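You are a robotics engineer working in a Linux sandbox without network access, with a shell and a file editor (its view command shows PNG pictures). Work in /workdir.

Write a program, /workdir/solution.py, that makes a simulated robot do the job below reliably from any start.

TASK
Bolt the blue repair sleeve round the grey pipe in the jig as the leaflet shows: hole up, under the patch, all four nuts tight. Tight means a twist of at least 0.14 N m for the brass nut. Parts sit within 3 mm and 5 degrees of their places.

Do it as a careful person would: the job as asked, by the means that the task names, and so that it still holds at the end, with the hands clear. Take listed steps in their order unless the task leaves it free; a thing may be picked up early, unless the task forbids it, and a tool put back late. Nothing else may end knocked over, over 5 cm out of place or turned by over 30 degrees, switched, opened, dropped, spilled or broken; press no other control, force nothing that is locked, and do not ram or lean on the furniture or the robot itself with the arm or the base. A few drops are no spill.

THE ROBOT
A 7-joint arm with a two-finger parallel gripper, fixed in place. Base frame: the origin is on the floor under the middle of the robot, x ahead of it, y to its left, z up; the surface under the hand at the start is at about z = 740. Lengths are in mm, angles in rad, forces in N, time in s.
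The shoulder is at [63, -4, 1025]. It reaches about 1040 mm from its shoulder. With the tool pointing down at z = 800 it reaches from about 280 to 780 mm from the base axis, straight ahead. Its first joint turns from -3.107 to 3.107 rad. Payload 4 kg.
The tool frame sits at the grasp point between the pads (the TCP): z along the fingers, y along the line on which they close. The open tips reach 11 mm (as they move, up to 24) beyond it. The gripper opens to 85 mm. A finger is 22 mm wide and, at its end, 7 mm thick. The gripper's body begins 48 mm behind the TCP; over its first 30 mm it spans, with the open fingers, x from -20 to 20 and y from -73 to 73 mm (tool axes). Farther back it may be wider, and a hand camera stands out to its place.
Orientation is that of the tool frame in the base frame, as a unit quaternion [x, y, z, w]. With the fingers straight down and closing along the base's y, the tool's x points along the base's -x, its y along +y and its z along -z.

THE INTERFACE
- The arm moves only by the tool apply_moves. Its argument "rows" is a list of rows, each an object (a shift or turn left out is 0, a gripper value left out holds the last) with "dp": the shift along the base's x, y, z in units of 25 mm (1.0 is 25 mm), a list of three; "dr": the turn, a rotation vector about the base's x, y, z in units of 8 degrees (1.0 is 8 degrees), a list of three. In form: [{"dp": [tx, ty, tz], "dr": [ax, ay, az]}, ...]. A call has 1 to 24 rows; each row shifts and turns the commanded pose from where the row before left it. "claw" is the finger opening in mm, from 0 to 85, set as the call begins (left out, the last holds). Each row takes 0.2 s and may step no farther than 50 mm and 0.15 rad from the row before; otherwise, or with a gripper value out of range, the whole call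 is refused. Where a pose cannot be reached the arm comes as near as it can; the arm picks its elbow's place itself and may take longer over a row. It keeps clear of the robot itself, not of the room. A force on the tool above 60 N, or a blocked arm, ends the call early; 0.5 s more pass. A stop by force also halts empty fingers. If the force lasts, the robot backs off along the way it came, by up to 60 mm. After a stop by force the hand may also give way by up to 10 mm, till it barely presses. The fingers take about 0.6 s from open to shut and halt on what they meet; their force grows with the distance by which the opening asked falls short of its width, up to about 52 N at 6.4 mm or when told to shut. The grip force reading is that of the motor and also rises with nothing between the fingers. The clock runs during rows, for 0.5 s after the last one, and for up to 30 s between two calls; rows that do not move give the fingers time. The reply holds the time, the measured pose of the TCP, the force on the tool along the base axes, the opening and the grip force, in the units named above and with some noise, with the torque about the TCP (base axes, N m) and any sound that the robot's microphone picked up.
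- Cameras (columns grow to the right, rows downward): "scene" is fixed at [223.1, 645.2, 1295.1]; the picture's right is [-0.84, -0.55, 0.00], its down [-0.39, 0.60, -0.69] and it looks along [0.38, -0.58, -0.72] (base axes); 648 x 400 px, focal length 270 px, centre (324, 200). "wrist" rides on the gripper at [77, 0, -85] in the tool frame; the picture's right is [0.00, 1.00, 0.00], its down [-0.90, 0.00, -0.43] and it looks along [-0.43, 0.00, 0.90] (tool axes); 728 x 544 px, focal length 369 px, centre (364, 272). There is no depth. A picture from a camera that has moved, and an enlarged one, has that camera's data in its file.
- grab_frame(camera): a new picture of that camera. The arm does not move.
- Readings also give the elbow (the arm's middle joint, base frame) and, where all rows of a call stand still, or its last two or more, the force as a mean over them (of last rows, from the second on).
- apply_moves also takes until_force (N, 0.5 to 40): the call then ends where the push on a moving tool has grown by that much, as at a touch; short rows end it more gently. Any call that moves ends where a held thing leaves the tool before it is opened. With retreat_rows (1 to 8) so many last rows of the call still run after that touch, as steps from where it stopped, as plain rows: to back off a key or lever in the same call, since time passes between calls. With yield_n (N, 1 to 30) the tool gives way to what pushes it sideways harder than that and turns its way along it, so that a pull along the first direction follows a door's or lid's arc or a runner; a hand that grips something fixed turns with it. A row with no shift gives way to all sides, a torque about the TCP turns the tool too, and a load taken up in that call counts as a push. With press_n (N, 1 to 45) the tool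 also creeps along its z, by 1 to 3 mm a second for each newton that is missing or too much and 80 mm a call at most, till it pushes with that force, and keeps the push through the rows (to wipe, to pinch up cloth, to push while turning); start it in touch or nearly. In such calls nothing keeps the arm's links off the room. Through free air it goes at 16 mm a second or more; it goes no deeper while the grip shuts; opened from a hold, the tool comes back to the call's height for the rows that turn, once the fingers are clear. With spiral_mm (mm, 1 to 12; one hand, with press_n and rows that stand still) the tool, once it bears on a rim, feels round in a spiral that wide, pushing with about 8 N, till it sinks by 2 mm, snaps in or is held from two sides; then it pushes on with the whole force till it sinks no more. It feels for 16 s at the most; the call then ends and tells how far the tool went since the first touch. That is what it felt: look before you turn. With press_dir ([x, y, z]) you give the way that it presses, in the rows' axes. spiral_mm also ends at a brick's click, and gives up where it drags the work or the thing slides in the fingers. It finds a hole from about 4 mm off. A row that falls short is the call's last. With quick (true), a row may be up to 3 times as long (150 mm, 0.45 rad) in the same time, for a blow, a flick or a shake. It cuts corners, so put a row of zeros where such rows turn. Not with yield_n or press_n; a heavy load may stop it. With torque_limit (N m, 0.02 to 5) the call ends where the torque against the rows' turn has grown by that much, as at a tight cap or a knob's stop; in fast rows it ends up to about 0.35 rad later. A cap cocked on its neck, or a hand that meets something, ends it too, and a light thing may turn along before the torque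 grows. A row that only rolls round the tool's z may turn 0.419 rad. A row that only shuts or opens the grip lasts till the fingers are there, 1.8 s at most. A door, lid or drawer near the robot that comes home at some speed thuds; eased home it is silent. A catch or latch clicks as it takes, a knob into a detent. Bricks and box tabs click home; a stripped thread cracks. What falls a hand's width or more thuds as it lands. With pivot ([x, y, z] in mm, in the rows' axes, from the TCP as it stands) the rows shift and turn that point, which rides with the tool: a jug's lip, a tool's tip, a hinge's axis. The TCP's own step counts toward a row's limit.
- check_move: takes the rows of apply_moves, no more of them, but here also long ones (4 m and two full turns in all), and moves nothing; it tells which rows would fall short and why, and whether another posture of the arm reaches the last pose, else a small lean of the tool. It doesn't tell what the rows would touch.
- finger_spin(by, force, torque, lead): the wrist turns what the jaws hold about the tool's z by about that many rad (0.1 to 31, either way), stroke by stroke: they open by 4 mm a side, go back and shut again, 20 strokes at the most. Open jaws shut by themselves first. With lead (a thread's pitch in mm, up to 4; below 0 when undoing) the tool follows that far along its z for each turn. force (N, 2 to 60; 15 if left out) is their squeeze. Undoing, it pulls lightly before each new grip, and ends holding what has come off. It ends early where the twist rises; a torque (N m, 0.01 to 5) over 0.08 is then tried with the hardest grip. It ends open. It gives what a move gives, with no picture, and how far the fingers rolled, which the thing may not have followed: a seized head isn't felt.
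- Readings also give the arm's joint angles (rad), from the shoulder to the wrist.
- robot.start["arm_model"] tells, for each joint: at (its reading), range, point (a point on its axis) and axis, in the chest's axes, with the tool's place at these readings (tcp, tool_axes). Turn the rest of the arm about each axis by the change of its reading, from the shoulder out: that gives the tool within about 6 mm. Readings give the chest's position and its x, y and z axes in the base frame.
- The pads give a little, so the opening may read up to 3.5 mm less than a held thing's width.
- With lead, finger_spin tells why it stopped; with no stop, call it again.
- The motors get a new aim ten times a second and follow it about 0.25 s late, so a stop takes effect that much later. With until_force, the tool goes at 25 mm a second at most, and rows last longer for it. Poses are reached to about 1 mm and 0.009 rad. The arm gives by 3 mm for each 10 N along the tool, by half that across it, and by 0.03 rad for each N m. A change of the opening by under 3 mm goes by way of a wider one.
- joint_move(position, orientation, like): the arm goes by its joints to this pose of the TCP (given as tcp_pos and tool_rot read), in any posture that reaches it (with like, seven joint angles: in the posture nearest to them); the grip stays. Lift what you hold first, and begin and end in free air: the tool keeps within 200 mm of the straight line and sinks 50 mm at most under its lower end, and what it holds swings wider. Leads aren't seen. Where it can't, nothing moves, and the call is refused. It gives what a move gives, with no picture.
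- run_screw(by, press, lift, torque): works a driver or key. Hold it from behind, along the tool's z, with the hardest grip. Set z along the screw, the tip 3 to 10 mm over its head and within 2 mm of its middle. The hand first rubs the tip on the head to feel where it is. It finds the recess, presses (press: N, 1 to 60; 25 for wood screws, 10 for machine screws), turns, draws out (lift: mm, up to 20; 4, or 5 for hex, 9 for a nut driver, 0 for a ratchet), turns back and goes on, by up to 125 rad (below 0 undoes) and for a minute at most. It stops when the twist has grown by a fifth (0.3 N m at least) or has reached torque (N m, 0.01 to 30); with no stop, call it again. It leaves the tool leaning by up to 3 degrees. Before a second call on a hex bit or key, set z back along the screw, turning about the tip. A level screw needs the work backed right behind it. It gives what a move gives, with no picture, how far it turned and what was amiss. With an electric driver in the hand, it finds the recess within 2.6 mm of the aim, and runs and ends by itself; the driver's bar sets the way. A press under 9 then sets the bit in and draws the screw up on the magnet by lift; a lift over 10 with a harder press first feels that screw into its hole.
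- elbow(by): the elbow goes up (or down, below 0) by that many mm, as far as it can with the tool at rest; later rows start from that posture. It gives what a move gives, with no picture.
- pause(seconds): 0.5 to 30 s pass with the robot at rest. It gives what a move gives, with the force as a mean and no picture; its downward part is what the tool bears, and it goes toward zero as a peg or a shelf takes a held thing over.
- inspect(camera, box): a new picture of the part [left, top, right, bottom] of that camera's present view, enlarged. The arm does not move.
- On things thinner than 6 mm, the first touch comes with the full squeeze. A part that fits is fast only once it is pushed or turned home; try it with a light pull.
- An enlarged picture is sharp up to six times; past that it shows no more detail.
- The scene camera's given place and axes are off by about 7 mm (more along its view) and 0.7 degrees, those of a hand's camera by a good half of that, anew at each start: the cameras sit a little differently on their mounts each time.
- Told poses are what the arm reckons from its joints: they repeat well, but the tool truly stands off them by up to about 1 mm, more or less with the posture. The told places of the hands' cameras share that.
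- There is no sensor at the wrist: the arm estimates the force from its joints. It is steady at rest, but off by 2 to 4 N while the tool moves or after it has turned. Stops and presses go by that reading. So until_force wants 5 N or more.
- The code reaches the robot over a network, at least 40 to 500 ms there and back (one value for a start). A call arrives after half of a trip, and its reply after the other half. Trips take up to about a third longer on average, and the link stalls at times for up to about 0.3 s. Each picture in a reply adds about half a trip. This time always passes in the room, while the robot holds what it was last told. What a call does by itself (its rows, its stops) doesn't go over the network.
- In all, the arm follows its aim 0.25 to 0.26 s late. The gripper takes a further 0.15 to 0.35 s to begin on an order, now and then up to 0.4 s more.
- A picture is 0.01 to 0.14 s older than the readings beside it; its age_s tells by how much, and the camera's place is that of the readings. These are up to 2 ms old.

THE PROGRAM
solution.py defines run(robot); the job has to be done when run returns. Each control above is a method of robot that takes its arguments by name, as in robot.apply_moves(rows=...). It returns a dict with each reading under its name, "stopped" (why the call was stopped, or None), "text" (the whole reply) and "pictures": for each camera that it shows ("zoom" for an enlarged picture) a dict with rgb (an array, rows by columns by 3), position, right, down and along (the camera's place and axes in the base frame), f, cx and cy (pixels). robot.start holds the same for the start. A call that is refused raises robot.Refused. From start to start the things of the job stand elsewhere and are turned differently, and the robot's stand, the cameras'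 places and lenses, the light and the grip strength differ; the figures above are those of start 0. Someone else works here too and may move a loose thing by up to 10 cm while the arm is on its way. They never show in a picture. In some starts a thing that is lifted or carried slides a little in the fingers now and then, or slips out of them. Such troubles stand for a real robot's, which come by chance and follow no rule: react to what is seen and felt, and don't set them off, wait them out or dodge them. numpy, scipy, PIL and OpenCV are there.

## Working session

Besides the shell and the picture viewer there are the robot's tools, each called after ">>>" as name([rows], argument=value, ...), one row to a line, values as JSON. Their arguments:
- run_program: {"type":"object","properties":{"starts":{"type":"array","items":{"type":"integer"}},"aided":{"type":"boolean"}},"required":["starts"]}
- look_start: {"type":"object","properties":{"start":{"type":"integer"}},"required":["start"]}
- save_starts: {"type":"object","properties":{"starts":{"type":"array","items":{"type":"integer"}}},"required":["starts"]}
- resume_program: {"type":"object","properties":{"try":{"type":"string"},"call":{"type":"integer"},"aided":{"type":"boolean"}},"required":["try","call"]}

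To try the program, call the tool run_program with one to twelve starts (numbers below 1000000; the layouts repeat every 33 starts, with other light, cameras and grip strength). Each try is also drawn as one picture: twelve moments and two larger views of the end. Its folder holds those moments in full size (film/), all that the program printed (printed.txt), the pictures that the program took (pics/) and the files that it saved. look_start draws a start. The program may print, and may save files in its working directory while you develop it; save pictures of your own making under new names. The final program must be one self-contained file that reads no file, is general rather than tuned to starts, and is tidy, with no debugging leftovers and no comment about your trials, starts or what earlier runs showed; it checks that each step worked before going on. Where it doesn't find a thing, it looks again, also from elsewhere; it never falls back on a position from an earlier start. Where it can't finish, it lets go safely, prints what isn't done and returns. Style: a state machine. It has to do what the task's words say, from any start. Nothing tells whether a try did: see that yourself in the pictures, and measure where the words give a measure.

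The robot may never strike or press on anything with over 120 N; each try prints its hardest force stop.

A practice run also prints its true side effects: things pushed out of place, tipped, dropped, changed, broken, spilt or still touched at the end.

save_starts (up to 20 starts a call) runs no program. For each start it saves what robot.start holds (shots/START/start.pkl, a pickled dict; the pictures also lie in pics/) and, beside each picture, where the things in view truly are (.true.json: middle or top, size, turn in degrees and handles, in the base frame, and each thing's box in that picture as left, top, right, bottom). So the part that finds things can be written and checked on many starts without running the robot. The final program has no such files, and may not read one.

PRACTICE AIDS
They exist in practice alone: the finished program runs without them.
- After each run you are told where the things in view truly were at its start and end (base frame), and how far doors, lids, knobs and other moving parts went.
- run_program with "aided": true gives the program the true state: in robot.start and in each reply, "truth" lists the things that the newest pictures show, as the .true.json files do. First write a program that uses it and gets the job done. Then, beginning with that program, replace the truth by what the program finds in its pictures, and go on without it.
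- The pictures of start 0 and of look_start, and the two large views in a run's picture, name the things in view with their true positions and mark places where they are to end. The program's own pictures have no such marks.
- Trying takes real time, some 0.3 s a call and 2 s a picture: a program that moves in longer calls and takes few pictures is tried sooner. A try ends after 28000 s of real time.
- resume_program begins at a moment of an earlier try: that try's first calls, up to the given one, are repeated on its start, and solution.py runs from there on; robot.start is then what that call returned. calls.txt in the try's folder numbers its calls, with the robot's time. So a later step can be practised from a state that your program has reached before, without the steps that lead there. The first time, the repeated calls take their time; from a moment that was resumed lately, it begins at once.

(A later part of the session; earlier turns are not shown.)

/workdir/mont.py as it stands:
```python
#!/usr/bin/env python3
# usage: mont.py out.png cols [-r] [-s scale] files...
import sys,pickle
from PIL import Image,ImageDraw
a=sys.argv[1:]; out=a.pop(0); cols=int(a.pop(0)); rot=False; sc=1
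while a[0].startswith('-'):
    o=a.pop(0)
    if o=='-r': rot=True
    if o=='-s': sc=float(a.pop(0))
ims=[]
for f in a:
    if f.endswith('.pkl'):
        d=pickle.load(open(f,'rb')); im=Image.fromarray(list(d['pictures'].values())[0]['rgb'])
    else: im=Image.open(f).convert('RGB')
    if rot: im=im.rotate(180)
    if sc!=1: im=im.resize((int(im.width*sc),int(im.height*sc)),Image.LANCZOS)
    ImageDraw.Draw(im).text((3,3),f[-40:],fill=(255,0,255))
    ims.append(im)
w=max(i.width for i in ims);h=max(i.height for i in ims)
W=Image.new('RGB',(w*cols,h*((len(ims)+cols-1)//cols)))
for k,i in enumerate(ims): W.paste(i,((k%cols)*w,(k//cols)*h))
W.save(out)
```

>>> run_program(starts=[31,32,399,403,406,409,414,419,422,425])

```text
start 31: the program ran to its end; ended at 1270 s after 381 calls; force stops 0; side effects: none; picture: runs/024_start31/film.png
truly, at the start (base frame, mm): studded lower shell middle [419.0, 62.0, 766.0], turned -99.0 degrees; holed grey pipe middle [626.0, 329.0, 757.0], turned 103.0 degrees; rubber patch middle [376.0, 364.0, 748.0], turned -59.0 degrees; arched upper shell middle [584.0, 30.0, 750.0], turned -60.0 degrees; thick washer middle [447.0, 282.0, 767.0], turned -74.0 degrees; thick washer middle [458.0, 244.0, 767.0], turned -74.0 degrees; thick washer middle [470.0, 205.0, 767.0], turned -74.0 degrees; thick washer middle [481.0, 167.0, 767.0], turned -74.0 degrees; brass nut middle [409.0, 271.0, 771.0], turned -74.0 degrees; brass nut middle [420.0, 233.0, 771.0], turned -74.0 degrees; brass nut middle [431.0, 194.0, 771.0], turned -74.0 degrees; brass nut middle [442.0, 156.0, 771.0], turned -74.0 degrees; purple drip tube middle [412.0, 514.0, 744.0]; peg board middle [445.0, 219.0, 755.0], turned -74.0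 degrees; purple plug middle [511.0, 490.0, 747.0], turned -90.0 degrees; orange drip tube middle [412.0, 606.0, 744.0]
truly, at the end (base frame, mm): studded lower shell middle [555.0, 230.0, 776.0], turned -90.0 degrees; holed grey pipe middle [555.0, 229.0, 772.0], turned 90.0 degrees; arched upper shell middle [555.0, 230.0, 782.0], turned -90.0 degrees; thick washer middle [585.0, 248.0, 793.0], turned -86.0 degrees; thick washer middle [525.0, 213.0, 793.0], turned -65.0 degrees; thick washer middle [586.0, 214.0, 793.0], turned -83.0 degrees; thick washer middle [525.0, 247.0, 793.0], turned -68.0 degrees; brass nut middle [586.0, 247.0, 800.0], turned 64.0 degrees; brass nut middle [525.0, 213.0, 800.0], turned 78.0 degrees; brass nut middle [586.0, 213.0, 800.0], turned 81.0 degrees; brass nut middle [525.0, 247.0, 800.0], turned 80.0 degrees; tee socket wrench middle [683.0, 132.0, 808.0], turned -89.0 degrees; peg board middle [445.0, 219.0, 755.0], turned -74.0 degrees; wrench block middle [683.0, 132.0, 760.0], turned -89.0 degrees; pipe rest middle [577.0, 422.0, 752.0], turned -12.0 degrees; sleeve leaflet middle [837.0, 227.0, 873.0], turned -94.0 degrees
The sleeve is bolted on.

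start 32: the program ran to its end; ended at 1224 s after 360 calls; force stops 0; side effects: none; picture: runs/024_start32/film.png
truly, at the start (base frame, mm): studded lower shell middle [412.0, 71.0, 766.0], turned 80.0 degrees; holed grey pipe middle [691.0, 340.0, 753.0], turned -81.0 degrees; rubber patch middle [663.0, 558.0, 748.0], turned -142.0 degrees; arched upper shell middle [584.0, 72.0, 750.0], turned 49.0 degrees; thick washer middle [430.0, 404.0, 767.0], turned -53.0 degrees; thick washer middle [454.0, 372.0, 767.0], turned -53.0 degrees; thick washer middle [477.0, 340.0, 767.0], turned -53.0 degrees; thick washer middle [501.0, 308.0, 767.0], turned -53.0 degrees; brass nut middle [398.0, 381.0, 771.0], turned -53.0 degrees; brass nut middle [421.0, 348.0, 771.0], turned -53.0 degrees; brass nut middle [445.0, 316.0, 771.0], turned -53.0 degrees; brass nut middle [469.0, 284.0, 771.0], turned -53.0 degrees; peg board middle [449.0, 344.0, 755.0], turned -53.0 degrees; purple drip tube middle [462.0, 564.0, 744.0]
truly, at the end (base frame, mm): studded lower shell middle [605.0, 280.0, 776.0], turned 90.0 degrees; holed grey pipe middle [605.0, 280.0, 772.0], turned -90.0 degrees; rubber patch middle [605.0, 282.0, 780.0], turned -90.0 degrees; arched upper shell middle [604.0, 279.0, 782.0], turned 90.0 degrees; thick washer middle [635.0, 297.0, 793.0], turned -81.0 degrees; thick washer middle [575.0, 263.0, 793.0], turned -67.0 degrees; thick washer middle [635.0, 263.0, 793.0], turned -81.0 degrees; thick washer middle [574.0, 297.0, 793.0], turned -69.0 degrees; brass nut middle [635.0, 297.0, 800.0], turned 79.0 degrees; brass nut middle [574.0, 263.0, 800.0], turned 78.0 degrees; brass nut middle [635.0, 263.0, 800.0], turned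 81.0 degrees; brass nut middle [574.0, 297.0, 800.0], turned 96.0 degrees; tee socket wrench middle [695.0, 67.0, 808.0], turned -97.0 degrees; peg board middle [449.0, 344.0, 755.0], turned -53.0 degrees; pipe rest middle [610.0, 480.0, 752.0], turned 0.0 degrees; wrench block middle [695.0, 67.0, 760.0], turned -97.0 degrees
The sleeve is bolted on.

start 399: the program ran to its end; ended at 1615 s after 542 calls; force stops 0; side effects: none; picture: runs/024_start399/film.png
truly, at the start (base frame, mm): studded lower shell middle [599.0, 126.0, 766.0], turned 160.0 degrees; holed grey pipe middle [577.0, 280.0, 753.0], turned 103.0 degrees; rubber patch middle [805.0, 343.0, 748.0], turned -145.0 degrees; arched upper shell middle [700.0, 98.0, 750.0], turned -170.0 degrees; thick washer middle [518.0, 317.0, 767.0], turned -90.0 degrees; thick washer middle [518.0, 277.0, 767.0], turned -90.0 degrees; thick washer middle [518.0, 237.0, 767.0], turned -90.0 degrees; brass nut middle [478.0, 357.0, 771.0], turned -90.0 degrees; brass nut middle [478.0, 317.0, 771.0], turned -90.0 degrees; brass nut middle [478.0, 277.0, 771.0], turned -90.0 degrees; brass nut middle [478.0, 237.0, 771.0], turned -90.0 degrees
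truly, at the end (base frame, mm): studded lower shell middle [705.0, 280.0, 776.0], turned 90.0 degrees; holed grey pipe middle [705.0, 280.0, 772.0], turned -90.0 degrees; arched upper shell middle [705.0, 280.0, 782.0], turned -89.0 degrees; thick washer middle [736.0, 297.0, 793.0], turned 37.0 degrees; thick washer middle [675.0, 263.0, 793.0], turned -108.0 degrees; thick washer middle [736.0, 264.0, 793.0], turned -108.0 degrees; thick washer middle [675.0, 297.0, 793.0], turned -94.0 degrees; brass nut middle [736.0, 297.0, 800.0], turned -10.0 degrees; brass nut middle [675.0, 263.0, 800.0], turned 48.0 degrees; brass nut middle [736.0, 263.0, 800.0], turned 111.0 degrees; brass nut middle [675.0, 297.0, 800.0], turned 66.0 degrees; tee socket wrench middle [824.0, 77.0, 808.0], turned -74.0 degrees; peg board middle [498.0, 297.0, 755.0], turned -90.0 degrees; pipe rest middle [710.0, 480.0, 752.0], turned 0.0 degrees; wrench block middle [824.0, 77.0, 760.0], turned -74.0 degrees; sleeve leaflet middle [977.0, 368.0, 873.0], turned -95.0 degrees
pipe: the pipe does not sit well in the fingers
patch: the patch has left the fingers
nuts: the nut 2 has left the fingers
The sleeve is bolted on.

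start 403: the program ran to its end; ended at 1412 s after 390 calls; force stops 0; side effects: none; picture: runs/024_start403/film.png
truly, at the start (base frame, mm): studded lower shell middle [564.0, 184.0, 766.0], turned 1.0 degrees; holed grey pipe middle [523.0, 588.0, 768.0], turned -144.0 degrees; rubber patch middle [485.0, 555.0, 748.0], turned -90.0 degrees; arched upper shell middle [651.0, 157.0, 750.0], turned 164.0 degrees; thick washer middle [515.0, 440.0, 767.0], turned -90.0 degrees; thick washer middle [515.0, 400.0, 767.0], turned -90.0 degrees; thick washer middle [515.0, 360.0, 767.0], turned -90.0 degrees; thick washer middle [515.0, 320.0, 767.0], turned -90.0 degrees; brass nut middle [475.0, 440.0, 771.0], turned -90.0 degrees; brass nut middle [475.0, 400.0, 771.0], turned -90.0 degrees; brass nut middle [475.0, 360.0, 771.0], turned -90.0 degrees; brass nut middle [475.0, 320.0, 771.0], turned -90.0 degrees; peg board middle [495.0, 380.0, 755.0], turned -90.0 degrees; tee socket wrench middle [745.0, 185.0, 808.0], turned -90.0 degrees; wrench block middle [745.0, 185.0, 760.0], turned -90.0 degrees
truly, at the end (base frame, mm): studded lower shell middle [655.0, 380.0, 776.0], turned 90.0 degrees; holed grey pipe middle [655.0, 380.0, 772.0], turned -90.0 degrees; arched upper shell middle [655.0, 379.0, 782.0], turned 90.0 degrees; thick washer middle [685.0, 397.0, 793.0], turned -129.0 degrees; thick washer middle [625.0, 363.0, 793.0], turned -102.0 degrees; thick washer middle [685.0, 363.0, 793.0], turned -101.0 degrees; thick washer middle [625.0, 397.0, 793.0], turned -90.0 degrees; brass nut middle [685.0, 397.0, 800.0], turned 31.0 degrees; brass nut middle [624.0, 363.0, 800.0], turned 50.0 degrees; brass nut middle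 [685.0, 363.0, 800.0], turned 35.0 degrees; brass nut middle [624.0, 397.0, 800.0], turned 64.0 degrees; tee socket wrench middle [745.0, 185.0, 808.0], turned -90.0 degrees; peg board middle [495.0, 380.0, 755.0], turned -90.0 degrees; sleeve leaflet middle [904.0, 380.0, 873.0], turned -90.0 degrees; wrench block middle [745.0, 185.0, 760.0], turned -90.0 degrees; pipe rest middle [660.0, 580.0, 752.0], turned 0.0 degrees
The sleeve is bolted on.

start 406: the program ran to its end; ended at 1217 s after 369 calls; force stops 0; side effects: none; picture: runs/024_start406/film.png
truly, at the start (base frame, mm): studded lower shell middle [429.0, 186.0, 766.0], turned 22.0 degrees; holed grey pipe middle [537.0, 671.0, 756.0], turned -4.0 degrees; rubber patch middle [498.0, 506.0, 748.0], turned -29.0 degrees; arched upper shell middle [545.0, 205.0, 750.0], turned 43.0 degrees; thick washer middle [520.0, 414.0, 767.0], turned -97.0 degrees; thick washer middle [516.0, 374.0, 767.0], turned -97.0 degrees; thick washer middle [511.0, 334.0, 767.0], turned -97.0 degrees; thick washer middle [507.0, 294.0, 767.0], turned -97.0 degrees; brass nut middle [481.0, 418.0, 771.0], turned -97.0 degrees; brass nut middle [476.0, 379.0, 771.0], turned -97.0 degrees; brass nut middle [472.0, 339.0, 771.0], turned -97.0 degrees; peg board middle [494.0, 356.0, 755.0], turned -97.0 degrees
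truly, at the end (base frame, mm): studded lower shell middle [605.0, 380.0, 776.0], turned 90.0 degrees; holed grey pipe middle [605.0, 380.0, 772.0], turned -90.0 degrees; arched upper shell middle [605.0, 381.0, 782.0], turned 90.0 degrees; thick washer middle [636.0, 397.0, 793.0], turned -122.0 degrees; thick washer middle [575.0, 363.0, 793.0], turned -111.0 degrees; thick washer middle [635.0, 363.0, 793.0], turned -116.0 degrees; thick washer middle [575.0, 397.0, 793.0], turned -94.0 degrees; brass nut middle [636.0, 397.0, 800.0], turned 49.0 degrees; brass nut middle [575.0, 363.0, 800.0], turned 49.0 degrees; brass nut middle [636.0, 363.0, 800.0], turned 52.0 degrees; brass nut middle [575.0, 397.0, 800.0], turned 67.0 degrees; tee socket wrench middle [692.0, 240.0, 808.0], turned -78.0 degrees; peg board middle [494.0, 356.0, 755.0], turned -97.0 degrees; wrench block middle [692.0, 240.0, 760.0], turned -78.0 degrees; pipe rest middle [610.0, 580.0, 752.0], turned 0.0 degrees; sleeve leaflet middle [886.0, 445.0, 873.0], turned -93.0 degrees
The sleeve is bolted on.

start 409: the program ran to its end; ended at 1350 s after 384 calls; force stops 0; side effects: none; picture: runs/024_start409/film.png
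truly, at the start (base frame, mm): studded lower shell middle [426.0, 104.0, 766.0], turned 49.0 degrees; holed grey pipe middle [592.0, 337.0, 763.0], turned -164.0 degrees; rubber patch middle [437.0, 493.0, 748.0], turned -177.0 degrees; arched upper shell middle [560.0, 97.0, 750.0], turned 55.0 degrees; thick washer middle [435.0, 430.0, 767.0], turned -89.0 degrees; thick washer middle [436.0, 390.0, 767.0], turned -89.0 degrees; thick washer middle [437.0, 350.0, 767.0], turned -89.0 degrees; thick washer middle [438.0, 310.0, 767.0], turned -89.0 degrees; brass nut middle [395.0, 429.0, 771.0], turned -89.0 degrees; brass nut middle [396.0, 389.0, 771.0], turned -89.0 degrees; brass nut middle [397.0, 349.0, 771.0], turned -89.0 degrees; brass nut middle [398.0, 309.0, 771.0], turned -89.0 degrees; peg board middle [416.0, 370.0, 755.0], turned -89.0 degrees; purple drip tube middle [462.0, 564.0, 744.0]
truly, at the end (base frame, mm): studded lower shell middle [605.0, 280.0, 776.0], turned 90.0 degrees; holed grey pipe middle [605.0, 280.0, 772.0], turned 90.0 degrees; arched upper shell middle [605.0, 280.0, 782.0], turned 90.0 degrees; thick washer middle [635.0, 297.0, 793.0], turned -114.0 degrees; thick washer middle [575.0, 262.0, 793.0], turned -120.0 degrees; thick washer middle [635.0, 263.0, 793.0], turned -112.0 degrees; thick washer middle [575.0, 296.0, 793.0], turned -102.0 degrees; brass nut middle [636.0, 297.0, 800.0], turned 34.0 degrees; brass nut middle [575.0, 263.0, 800.0], turned 49.0 degrees; brass nut middle [636.0, 263.0, 800.0], turned 51.0 degrees; brass nut middle [575.0, 297.0, 800.0], turned 51.0 degrees; tee socket wrench middle [661.0, 71.0, 808.0], turned -95.0 degrees; wrench block middle [661.0, 71.0, 760.0], turned -95.0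 degrees; pipe rest middle [610.0, 482.0, 752.0], turned -1.0 degrees; sleeve leaflet middle [873.0, 337.0, 873.0], turned -91.0 degrees; peg board middle [416.0, 370.0, 755.0], turned -89.0 degrees
The sleeve is bolted on.

start 414: the program ran to its end; ended at 1325 s after 402 calls; force stops 0; side effects: none; picture: runs/024_start414/film.png
truly, at the start (base frame, mm): studded lower shell middle [508.0, 44.0, 766.0], turned 38.0 degrees; holed grey pipe middle [686.0, 299.0, 763.0], turned 19.0 degrees; rubber patch middle [487.0, 356.0, 748.0], turned 180.0 degrees; arched upper shell middle [627.0, 11.0, 750.0], turned -86.0 degrees; thick washer middle [533.0, 282.0, 767.0], turned -108.0 degrees; brass nut middle [495.0, 295.0, 771.0], turned -108.0 degrees; brass nut middle [482.0, 257.0, 771.0], turned -108.0 degrees; brass nut middle [469.0, 219.0, 771.0], turned -108.0 degrees; brass nut middle [457.0, 181.0, 771.0], turned -108.0 degrees
truly, at the end (base frame, mm): studded lower shell middle [655.0, 230.0, 776.0], turned 90.0 degrees; holed grey pipe middle [655.0, 229.0, 772.0], turned 90.0 degrees; arched upper shell middle [655.0, 231.0, 782.0], turned -89.0 degrees; thick washer middle [685.0, 247.0, 793.0], turned -111.0 degrees; thick washer middle [625.0, 214.0, 793.0], turned -111.0 degrees; thick washer middle [685.0, 213.0, 793.0], turned -113.0 degrees; thick washer middle [625.0, 247.0, 793.0], turned -113.0 degrees; brass nut middle [685.0, 247.0, 800.0], turned 33.0 degrees; brass nut middle [625.0, 213.0, 800.0], turned 33.0 degrees; brass nut middle [686.0, 213.0, 800.0], turned 35.0 degrees; brass nut middle [624.0, 247.0, 800.0], turned 51.0 degrees; tee socket wrench middle [752.0, 36.0, 808.0], turned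 -80.0 degrees; peg board middle [495.0, 232.0, 755.0], turned -108.0 degrees; wrench block middle [752.0, 36.0, 760.0], turned -80.0 degrees; pipe rest middle [660.0, 431.0, 752.0], turned 0.0 degrees; sleeve leaflet middle [943.0, 280.0, 873.0], turned -84.0 degrees
The sleeve is bolted on.

start 419: the program ran to its end; ended at 1378 s after 377 calls; force stops 0; side effects: none; picture: runs/024_start419/film.png
truly, at the start (base frame, mm): studded lower shell middle [459.0, -5.0, 766.0], turned -5.0 degrees; holed grey pipe middle [543.0, 322.0, 760.0], turned -175.0 degrees; rubber patch middle [433.0, 332.0, 748.0], turned -78.0 degrees; arched upper shell middle [575.0, -24.0, 750.0], turned 0.0 degrees; thick washer middle [491.0, 251.0, 767.0], turned -72.0 degrees; tee socket wrench middle [656.0, 3.0, 808.0], turned -99.0 degrees; wrench block middle [656.0, 3.0, 760.0], turned -99.0 degrees
truly, at the end (base frame, mm): studded lower shell middle [605.0, 180.0, 776.0], turned 90.0 degrees; holed grey pipe middle [605.0, 179.0, 772.0], turned 90.0 degrees; arched upper shell middle [605.0, 181.0, 782.0], turned -90.0 degrees; thick washer middle [635.0, 197.0, 793.0], turned -90.0 degrees; thick washer middle [575.0, 164.0, 793.0], turned -86.0 degrees; thick washer middle [635.0, 164.0, 793.0], turned -80.0 degrees; thick washer middle [575.0, 197.0, 793.0], turned -68.0 degrees; brass nut middle [636.0, 197.0, 800.0], turned 64.0 degrees; brass nut middle [575.0, 163.0, 800.0], turned 79.0 degrees; brass nut middle [636.0, 163.0, 800.0], turned 80.0 degrees; brass nut middle [575.0, 197.0, 800.0], turned 96.0 degrees; tee socket wrench middle [656.0, 3.0, 808.0], turned -99.0 degrees; peg board middle [491.0, 188.0, 755.0],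 turned -72.0 degrees; wrench block middle [656.0, 3.0, 760.0], turned -99.0 degrees; sleeve leaflet middle [861.0, 206.0, 873.0], turned -94.0 degrees; pipe rest middle [610.0, 380.0, 752.0], turned 0.0 degrees
The sleeve is bolted on.

start 422: the program ran to its end; ended at 1478 s after 441 calls; force stops 0; side effects: none; picture: runs/024_start422/film.png
truly, at the start (base frame, mm): studded lower shell middle [540.0, 180.0, 766.0], turned -8.0 degrees; holed grey pipe middle [602.0, 430.0, 753.0], turned 91.0 degrees; rubber patch middle [633.0, 414.0, 748.0], turned -79.0 degrees; arched upper shell middle [677.0, 136.0, 750.0], turned -64.0 degrees; thick washer middle [568.0, 438.0, 767.0], turned -88.0 degrees; thick washer middle [570.0, 398.0, 767.0], turned -88.0 degrees; thick washer middle [571.0, 358.0, 767.0], turned -88.0 degrees; thick washer middle [572.0, 318.0, 767.0], turned -88.0 degrees; brass nut middle [528.0, 437.0, 771.0], turned -88.0 degrees; brass nut middle [530.0, 397.0, 771.0], turned -88.0 degrees; brass nut middle [531.0, 357.0, 771.0], turned -88.0 degrees; brass nut middle [532.0, 317.0, 771.0], turned -88.0 degrees
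truly, at the end (base frame, mm): studded lower shell middle [705.0, 330.0, 776.0], turned -90.0 degrees; holed grey pipe middle [705.0, 330.0, 772.0], turned -90.0 degrees; arched upper shell middle [705.0, 330.0, 782.0], turned -90.0 degrees; thick washer middle [735.0, 347.0, 793.0], turned -101.0 degrees; thick washer middle [675.0, 313.0, 793.0], turned -105.0 degrees; thick washer middle [735.0, 313.0, 793.0], turned -128.0 degrees; thick washer middle [675.0, 347.0, 793.0], turned -89.0 degrees; brass nut middle [735.0, 347.0, 800.0], turned -179.0 degrees; brass nut middle [674.0, 313.0, 800.0], turned 48.0 degrees; brass nut middle [735.0, 313.0, 800.0], turned -8.0 degrees; brass nut middle [674.0, 347.0, 800.0], turned 67.0 degrees; tee socket wrench middle [799.0, 179.0, 808.0], turned -93.0 degrees; wrench block middle [799.0, 179.0, 760.0], turned -93.0 degrees; peg board middle [550.0, 377.0, 755.0], turned -88.0 degrees; pipe rest middle [710.0, 530.0, 752.0], turned 0.0 degrees; sleeve leaflet middle [985.0, 337.0, 873.0], turned -101.0 degrees
upper_shell: the arm stopped (stopped in row 9: the held thing left the tool; the commanded pose is now the measured one)
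The sleeve is bolted on.

start 425: the program ran to its end; ended at 1389 s after 375 calls; force stops 0; side effects: none; picture: runs/024_start425/film.png
truly, at the start (base frame, mm): studded lower shell middle [545.0, 78.0, 766.0], turned -38.0 degrees; holed grey pipe middle [538.0, 490.0, 768.0], turned 103.0 degrees; rubber patch middle [523.0, 476.0, 748.0], turned 21.0 degrees; arched upper shell middle [660.0, 102.0, 750.0], turned 87.0 degrees; thick washer middle [602.0, 329.0, 767.0], turned -105.0 degrees; thick washer middle [591.0, 290.0, 767.0], turned -105.0 degrees; thick washer middle [581.0, 251.0, 767.0], turned -105.0 degrees; thick washer middle [571.0, 213.0, 767.0], turned -105.0 degrees; brass nut middle [563.0, 339.0, 771.0], turned -105.0 degrees; brass nut middle [553.0, 300.0, 771.0], turned -105.0 degrees; brass nut middle [542.0, 262.0, 771.0], turned -105.0 degrees; brass nut middle [532.0, 223.0, 771.0], turned -105.0 degrees; peg board middle [567.0, 276.0, 755.0], turned -105.0 degrees; tee socket wrench middle [750.0, 97.0, 808.0], turned -92.0 degrees; wrench block middle [750.0, 97.0, 760.0], turned -92.0 degrees
truly, at the end (base frame, mm): studded lower shell middle [705.0, 280.0, 776.0], turned -90.0 degrees; holed grey pipe middle [705.0, 280.0, 772.0], turned -90.0 degrees; arched upper shell middle [705.0, 281.0, 782.0], turned 90.0 degrees; thick washer middle [735.0, 298.0, 793.0], turned -23.0 degrees; thick washer middle [675.0, 263.0, 793.0], turned -114.0 degrees; thick washer middle [735.0, 264.0, 793.0], turned -127.0 degrees; thick washer middle [675.0, 297.0, 793.0], turned -113.0 degrees; brass nut middle [736.0, 298.0, 800.0], turned 65.0 degrees; brass nut middle [675.0, 263.0, 800.0],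 turned 34.0 degrees; brass nut middle [736.0, 264.0, 800.0], turned 51.0 degrees; brass nut middle [675.0, 297.0, 800.0], turned 52.0 degrees; tee socket wrench middle [750.0, 97.0, 808.0], turned -92.0 degrees; peg board middle [567.0, 276.0, 755.0], turned -105.0 degrees; wrench block middle [750.0, 97.0, 760.0], turned -92.0 degrees; pipe rest middle [710.0, 480.0, 752.0], turned 0.0 degrees; sleeve leaflet middle [982.0, 348.0, 873.0], turned -102.0 degrees
The sleeve is bolted on.
```

```bash
cd /workdir; ls runs/024_start31 runs/024_start31/film | head -30; ls runs/024_start31/pics | tail -24 | tr '\n' ' '; tail -32 runs/024_start31/calls.txt | cut -c1-160; grep finger_spin runs/024_start31/calls.txt | tail -5 | cut -c1-300; cat dev/poses.py dev/mont.py
```

```text
runs/024_start31:
calls.txt
film
film.png
pics
printed.txt
solution.py

runs/024_start31/film:
00_0s.png
01_25s.png
02_85s.png
03_129s.png
04_174s.png
05_224s.png
06_264s.png
07_330s.png
08_455s.png
09_718s.png
10_1026s.png
11_1270s.png
402_zoom.json 402_zoom.png 403_zoom.json 403_zoom.png 404_zoom.json 404_zoom.png 406_zoom.json 406_zoom.png 407_zoom.json 407_zoom.png 408_zoom.json 408_zoom.png 413_zoom.json 413_zoom.png 414_zoom.json 414_zoom.png 415_zoom.json 415_zoom.png 417_zoom.json 417_zoom.png 419_zoom.json 419_zoom.png 423_zoom.json 423_zoom.png 350 1226.8 s apply_moves
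351 1229.4 s apply_moves
352 1231.5 s apply_moves
353 1232.7 s apply_moves
354 1233.5 s apply_moves
355 1235.2 s apply_moves
356 1237.0 s apply_moves
357 1237.1 s inspect
358 1239.5 s apply_moves
359 1239.6 s inspect
360 1240.0 s inspect
361 1240.6 s inspect
362 1240.8 s inspect
363 1243.1 s apply_moves
364 1243.2 s inspect
365 1243.8 s inspect
366 1244.3 s inspect
367 1249.8 s apply_moves
368 1251.3 s apply_moves
369 1253.0 s elbow
370 1254.0 s apply_moves
371 1254.1 s inspect
372 1254.7 s inspect
373 1255.3 s inspect
374 1257.4 s apply_moves
375 1257.5 s inspect
376 1262.2 s apply_moves
377 1262.3 s inspect
378 1267.0 s apply_moves
379 1268.8 s elbow
380 1269.8 s apply_moves
381 1269.9 s inspect
307 1123.8 s finger_spin
314 1143.8 s finger_spin
321 1164.5 s finger_spin
330 1187.4 s finger_spin
337 1207.9 s finger_spin
import json,glob,numpy as np,sys
d='/workdir/runs/'+sys.argv[1]; a,b=int(sys.argv[2]),int(sys.argv[3])
ns=[int(l.split()[0]) for l in open(d+'/calls.txt') if 'inspect' in l or 'grab' in l]
fs=sorted([f for f in glob.glob(d+'/pics/*.json') if '/000_' not in f],key=lambda f:int(f.split('/')[-1].split('_')[0]))
for n,f in zip(ns,fs):
    if a<=n<=b:
        p=json.load(open(f)); R=np.c_[p['right'],p['down'],p['along']]; z=R@[0,-0.43,0.9]; x=R@[0,-.9,-.43]
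        print(f"{n}/{f.split('/')[-1].split('_')[0]}:",*np.round(np.array(p['position'])-77*x+85*z).astype(int),f'h{np.degrees(np.arctan2(x[1],x[0])):.0f} l{np.degrees(np.arccos(-z[2]/np.linalg.norm(z))):.0f}',end=' | ')
import sys,glob
from PIL import Image
d='/workdir/runs/'+sys.argv[1]; cols=int(sys.argv[2]); ims=[Image.open(glob.glob(f'{d}/pics/{int(n):03d}_*.png')[0]).convert('RGB').resize((400,300)) for n in sys.argv[3:]]
M=Image.new('RGB',(400*cols,300*((len(ims)+cols-1)//cols)))
for k,i in enumerate(ims): M.paste(i,(400*(k%cols),300*(k//cols)))
M.save('/workdir/pics/m.png')
```

View /workdir/runs/024_start399/film.png

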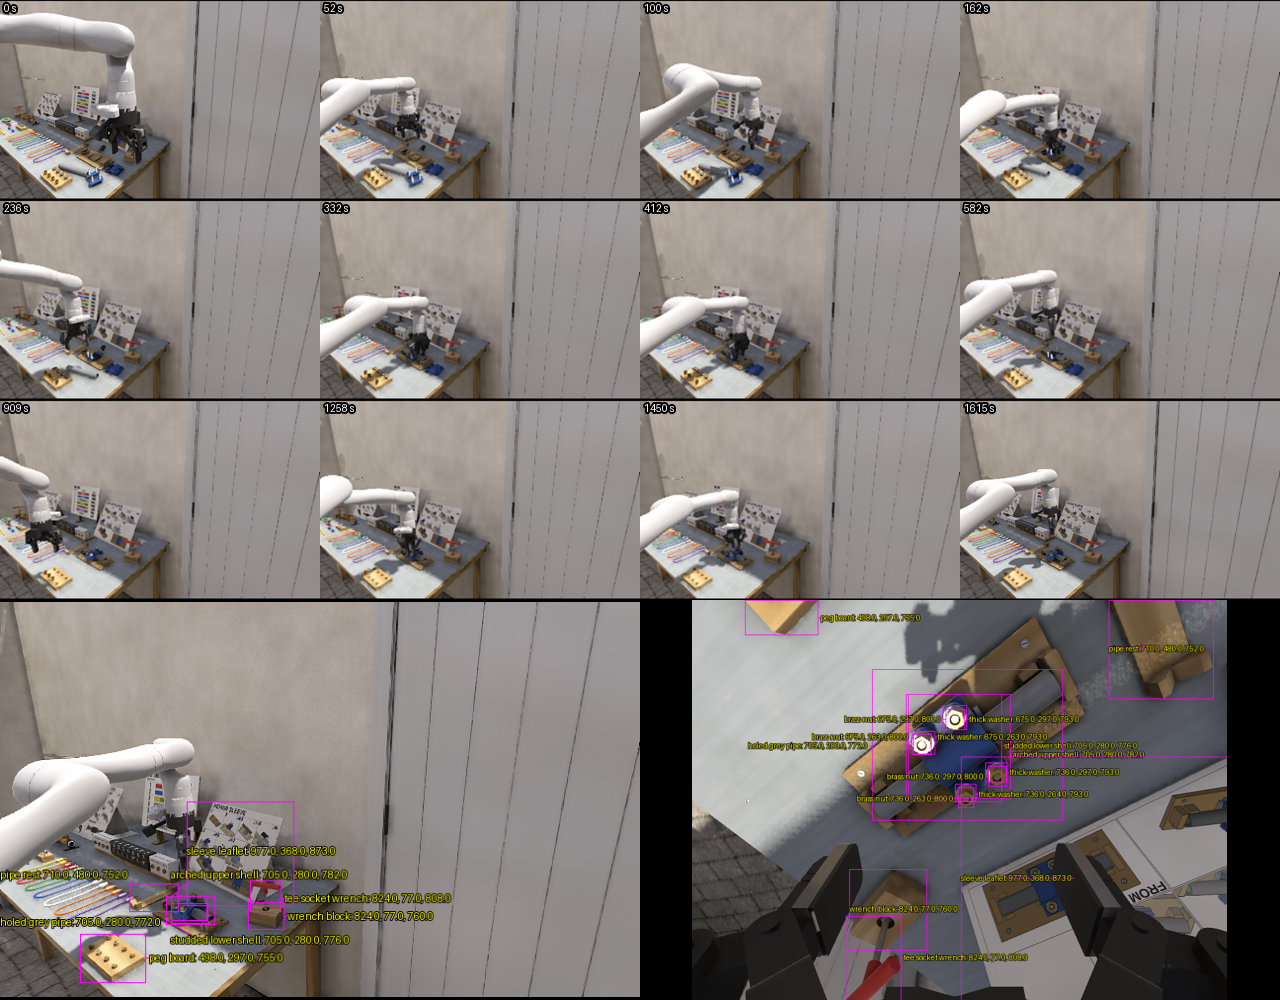

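```bash
cd /workdir; cat > dev/m_chk.py <<'E'
import glob,sys,cv2,numpy as np
from itertools import groupby
cols=[]
for d in sorted(glob.glob('/workdir/runs/%s_*'%sys.argv[1]),key=lambda d:int(d.split('start')[1])):
    C=[l.split() for l in open(d+'/calls.txt')]; C=[(int(c[0]),c[3]) for c in C if c[0].isdigit()]
    ns=[n for n,k in C if k in('inspect','grab_frame')]
    fs=dict(zip(ns,sorted([f for f in glob.glob(d+'/pics/*.png') if '/000_' not in f],key=lambda f:int(f.split('/')[-1].split('_')[0]))[-len(ns):]))
    spin=min(n for n,k in C if k=='finger_spin')
    G=[[n for n,_ in g] for k,g in groupby(C,lambda c:c[1]) if k=='inspect']
    hole=[g for g in G if len(g)==3 and g[0]<spin][-1][-1]; mouths=[g[-1] for g in G if len(g)==3 and g[0]>spin]
    print(d[-8:],'mouth looks',len(mouths),'seam looks',sum(len(g)==4 for g in G),'spins',sum(k=='finger_spin' for _,k in C))
    ims=[cv2.resize(cv2.imread(fs[n]),(300,224),interpolation=cv2.INTER_AREA) for n in (hole,*mouths[-2:])]
    cv2.putText(ims[0],d.split('start')[1],(4,20),0,.7,(255,0,255),2); cols.append(np.vstack(ims))
cv2.imwrite('/workdir/pics/m.png',np.vstack([np.hstack(cols[:5]),np.hstack(cols[5:])]))
E
python3 dev/m_chk.py 024; cmp solution.py runs/024_start31/solution.py && echo same
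```

```text
_start31 mouth looks 2 seam looks 2 spins 16
_start32 mouth looks 2 seam looks 2 spins 16
start399 mouth looks 2 seam looks 2 spins 16
start403 mouth looks 2 seam looks 2 spins 16
start406 mouth looks 2 seam looks 2 spins 16
start409 mouth looks 2 seam looks 2 spins 16
start414 mouth looks 2 seam looks 2 spins 16
start419 mouth looks 2 seam looks 2 spins 16
start422 mouth looks 2 seam looks 2 spins 20
start425 mouth looks 2 seam looks 2 spins 16
same
```

View /workdir/pics/m.png

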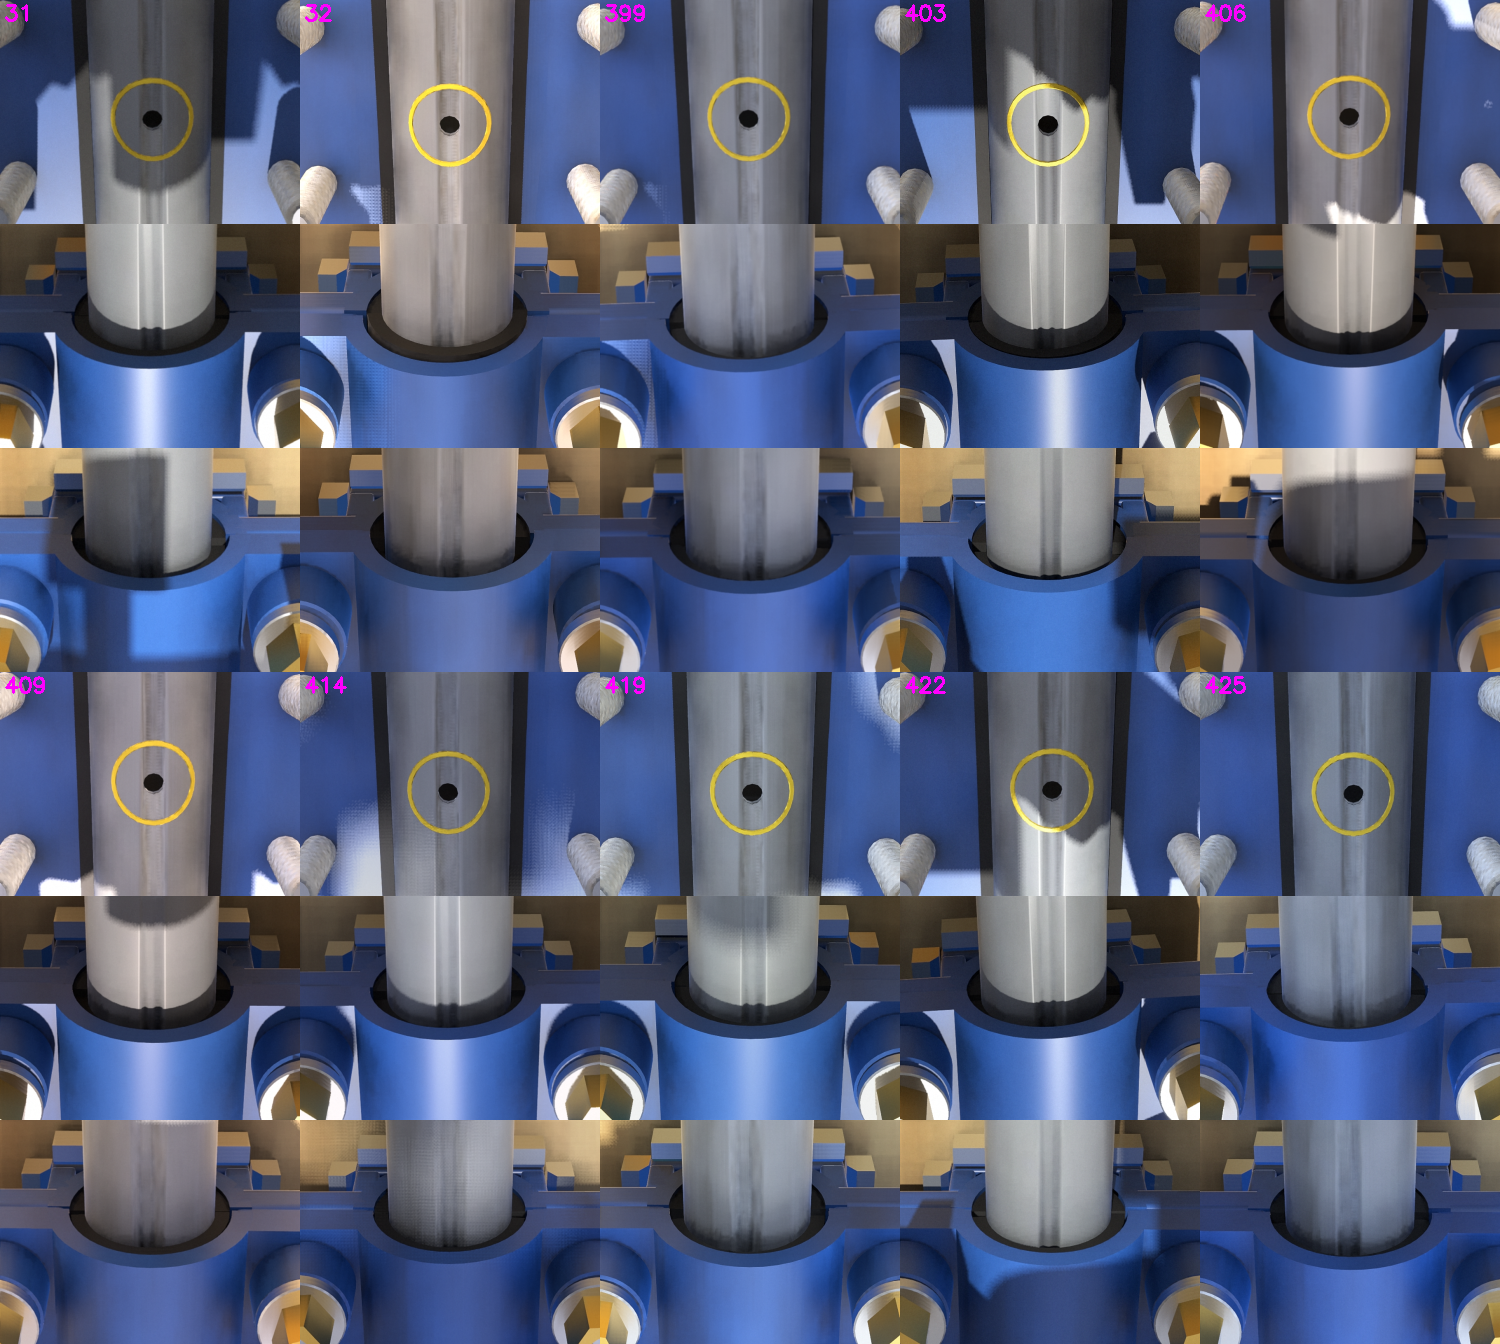

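```bash
cd /workdir; cmp solution.py /tmp/solution_v11.py && echo plain-v11; grep -h "finger_spin.*'torque': 0.25" -A1 runs/023_start{191,88}/log.txt | cut -c1-330 | head -8
```

```text
plain-v11
  #388 finger_spin {'by': 31, 'force': 20, 'lead': 1.25, 'torque': 0.25} t 1413.8 [673.7, 347.6, 821.7] F [1.1, -0.3, -2.3] T [0.03, 0.2, 0.05] w 20.0 0.0 the twist at the wrist rose to the torque asked for {'mean force': [1.08, 0.48, -2.32], 'fingers rolled': 0.209, 'strokes': 2}
     TEXT 
--
  #395 finger_spin {'by': 7, 'force': 20, 'lead': 1.25, 'torque': 0.25} t 1434.3 [733.9, 312.6, 823.2] F [0.4, -0.5, 1.3] T [0.04, -0.08, 0.02] w 20.0 0.0 the twist at the wrist rose to the torque asked for {'mean force': [0.39, -0.38, 1.12], 'fingers rolled': 0.209, 'strokes': 2}
     TEXT 
--
  #402 finger_spin {'by': 31, 'force': 20, 'lead': 1.25, 'torque': 0.25} t 1455.4 [674.1, 313.6, 821.2] F [-1.1, -2.5, -0.8] T [0.32, -0.19, 0.01] w 20.0 0.1 the twist at the wrist rose to the torque asked for {'mean force': [-0.8, -2.97, -0.94], 'fingers rolled': 0.192, 'strokes': 2}
     TEXT 
```

```bash
cd /workdir && cmp solution.py /tmp/solution_v11.py && echo "same as tested" && python3 -c "import ast;ast.parse(open('solution.py').read());print('parses')" && wc -l solution.py && grep -nE "open\(|truth|imwrite|\.save\(|pickle" solution.py; grep -nE "finger_spin|0\.25|TIGHT" solution.py | head -20
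```

```text
same as tested
parses
2211 solution.py
330:    shape = Shape(2.0, relief=0.25)
719:    slack = min(0.25 * max(*spread[:3], size * max(spread[3:])), 0.12 * size, 2.0)
794:            "red": ramp(warm, 0.3, 0.6) * ramp(green, -0.12, -0.25),
958:    return (score - max(aside.max() - 0.25, 0)) * ramp(np.median(blue or 1), 0.71, 0.53), place
1089:        log, _ = unrolled(*stretch, np.arange(-6, 6, 0.25), rolls * DEG)
1094:    return middles[match.argmax()] * DEG if match.max() > 0.25 * len(stretches) else None
1346:FAINT, LIKELY, SURE, CLEAR = 0.1, 0.25, 0.42, 0.55
1875:SNUG, TIGHT = 0.06, 0.25
2072:            reply = arm.call("finger_spin", by=stint, force=20, lead=PITCH, torque=torque)
2149:            self.screw(self.untried[0], TIGHT)
```

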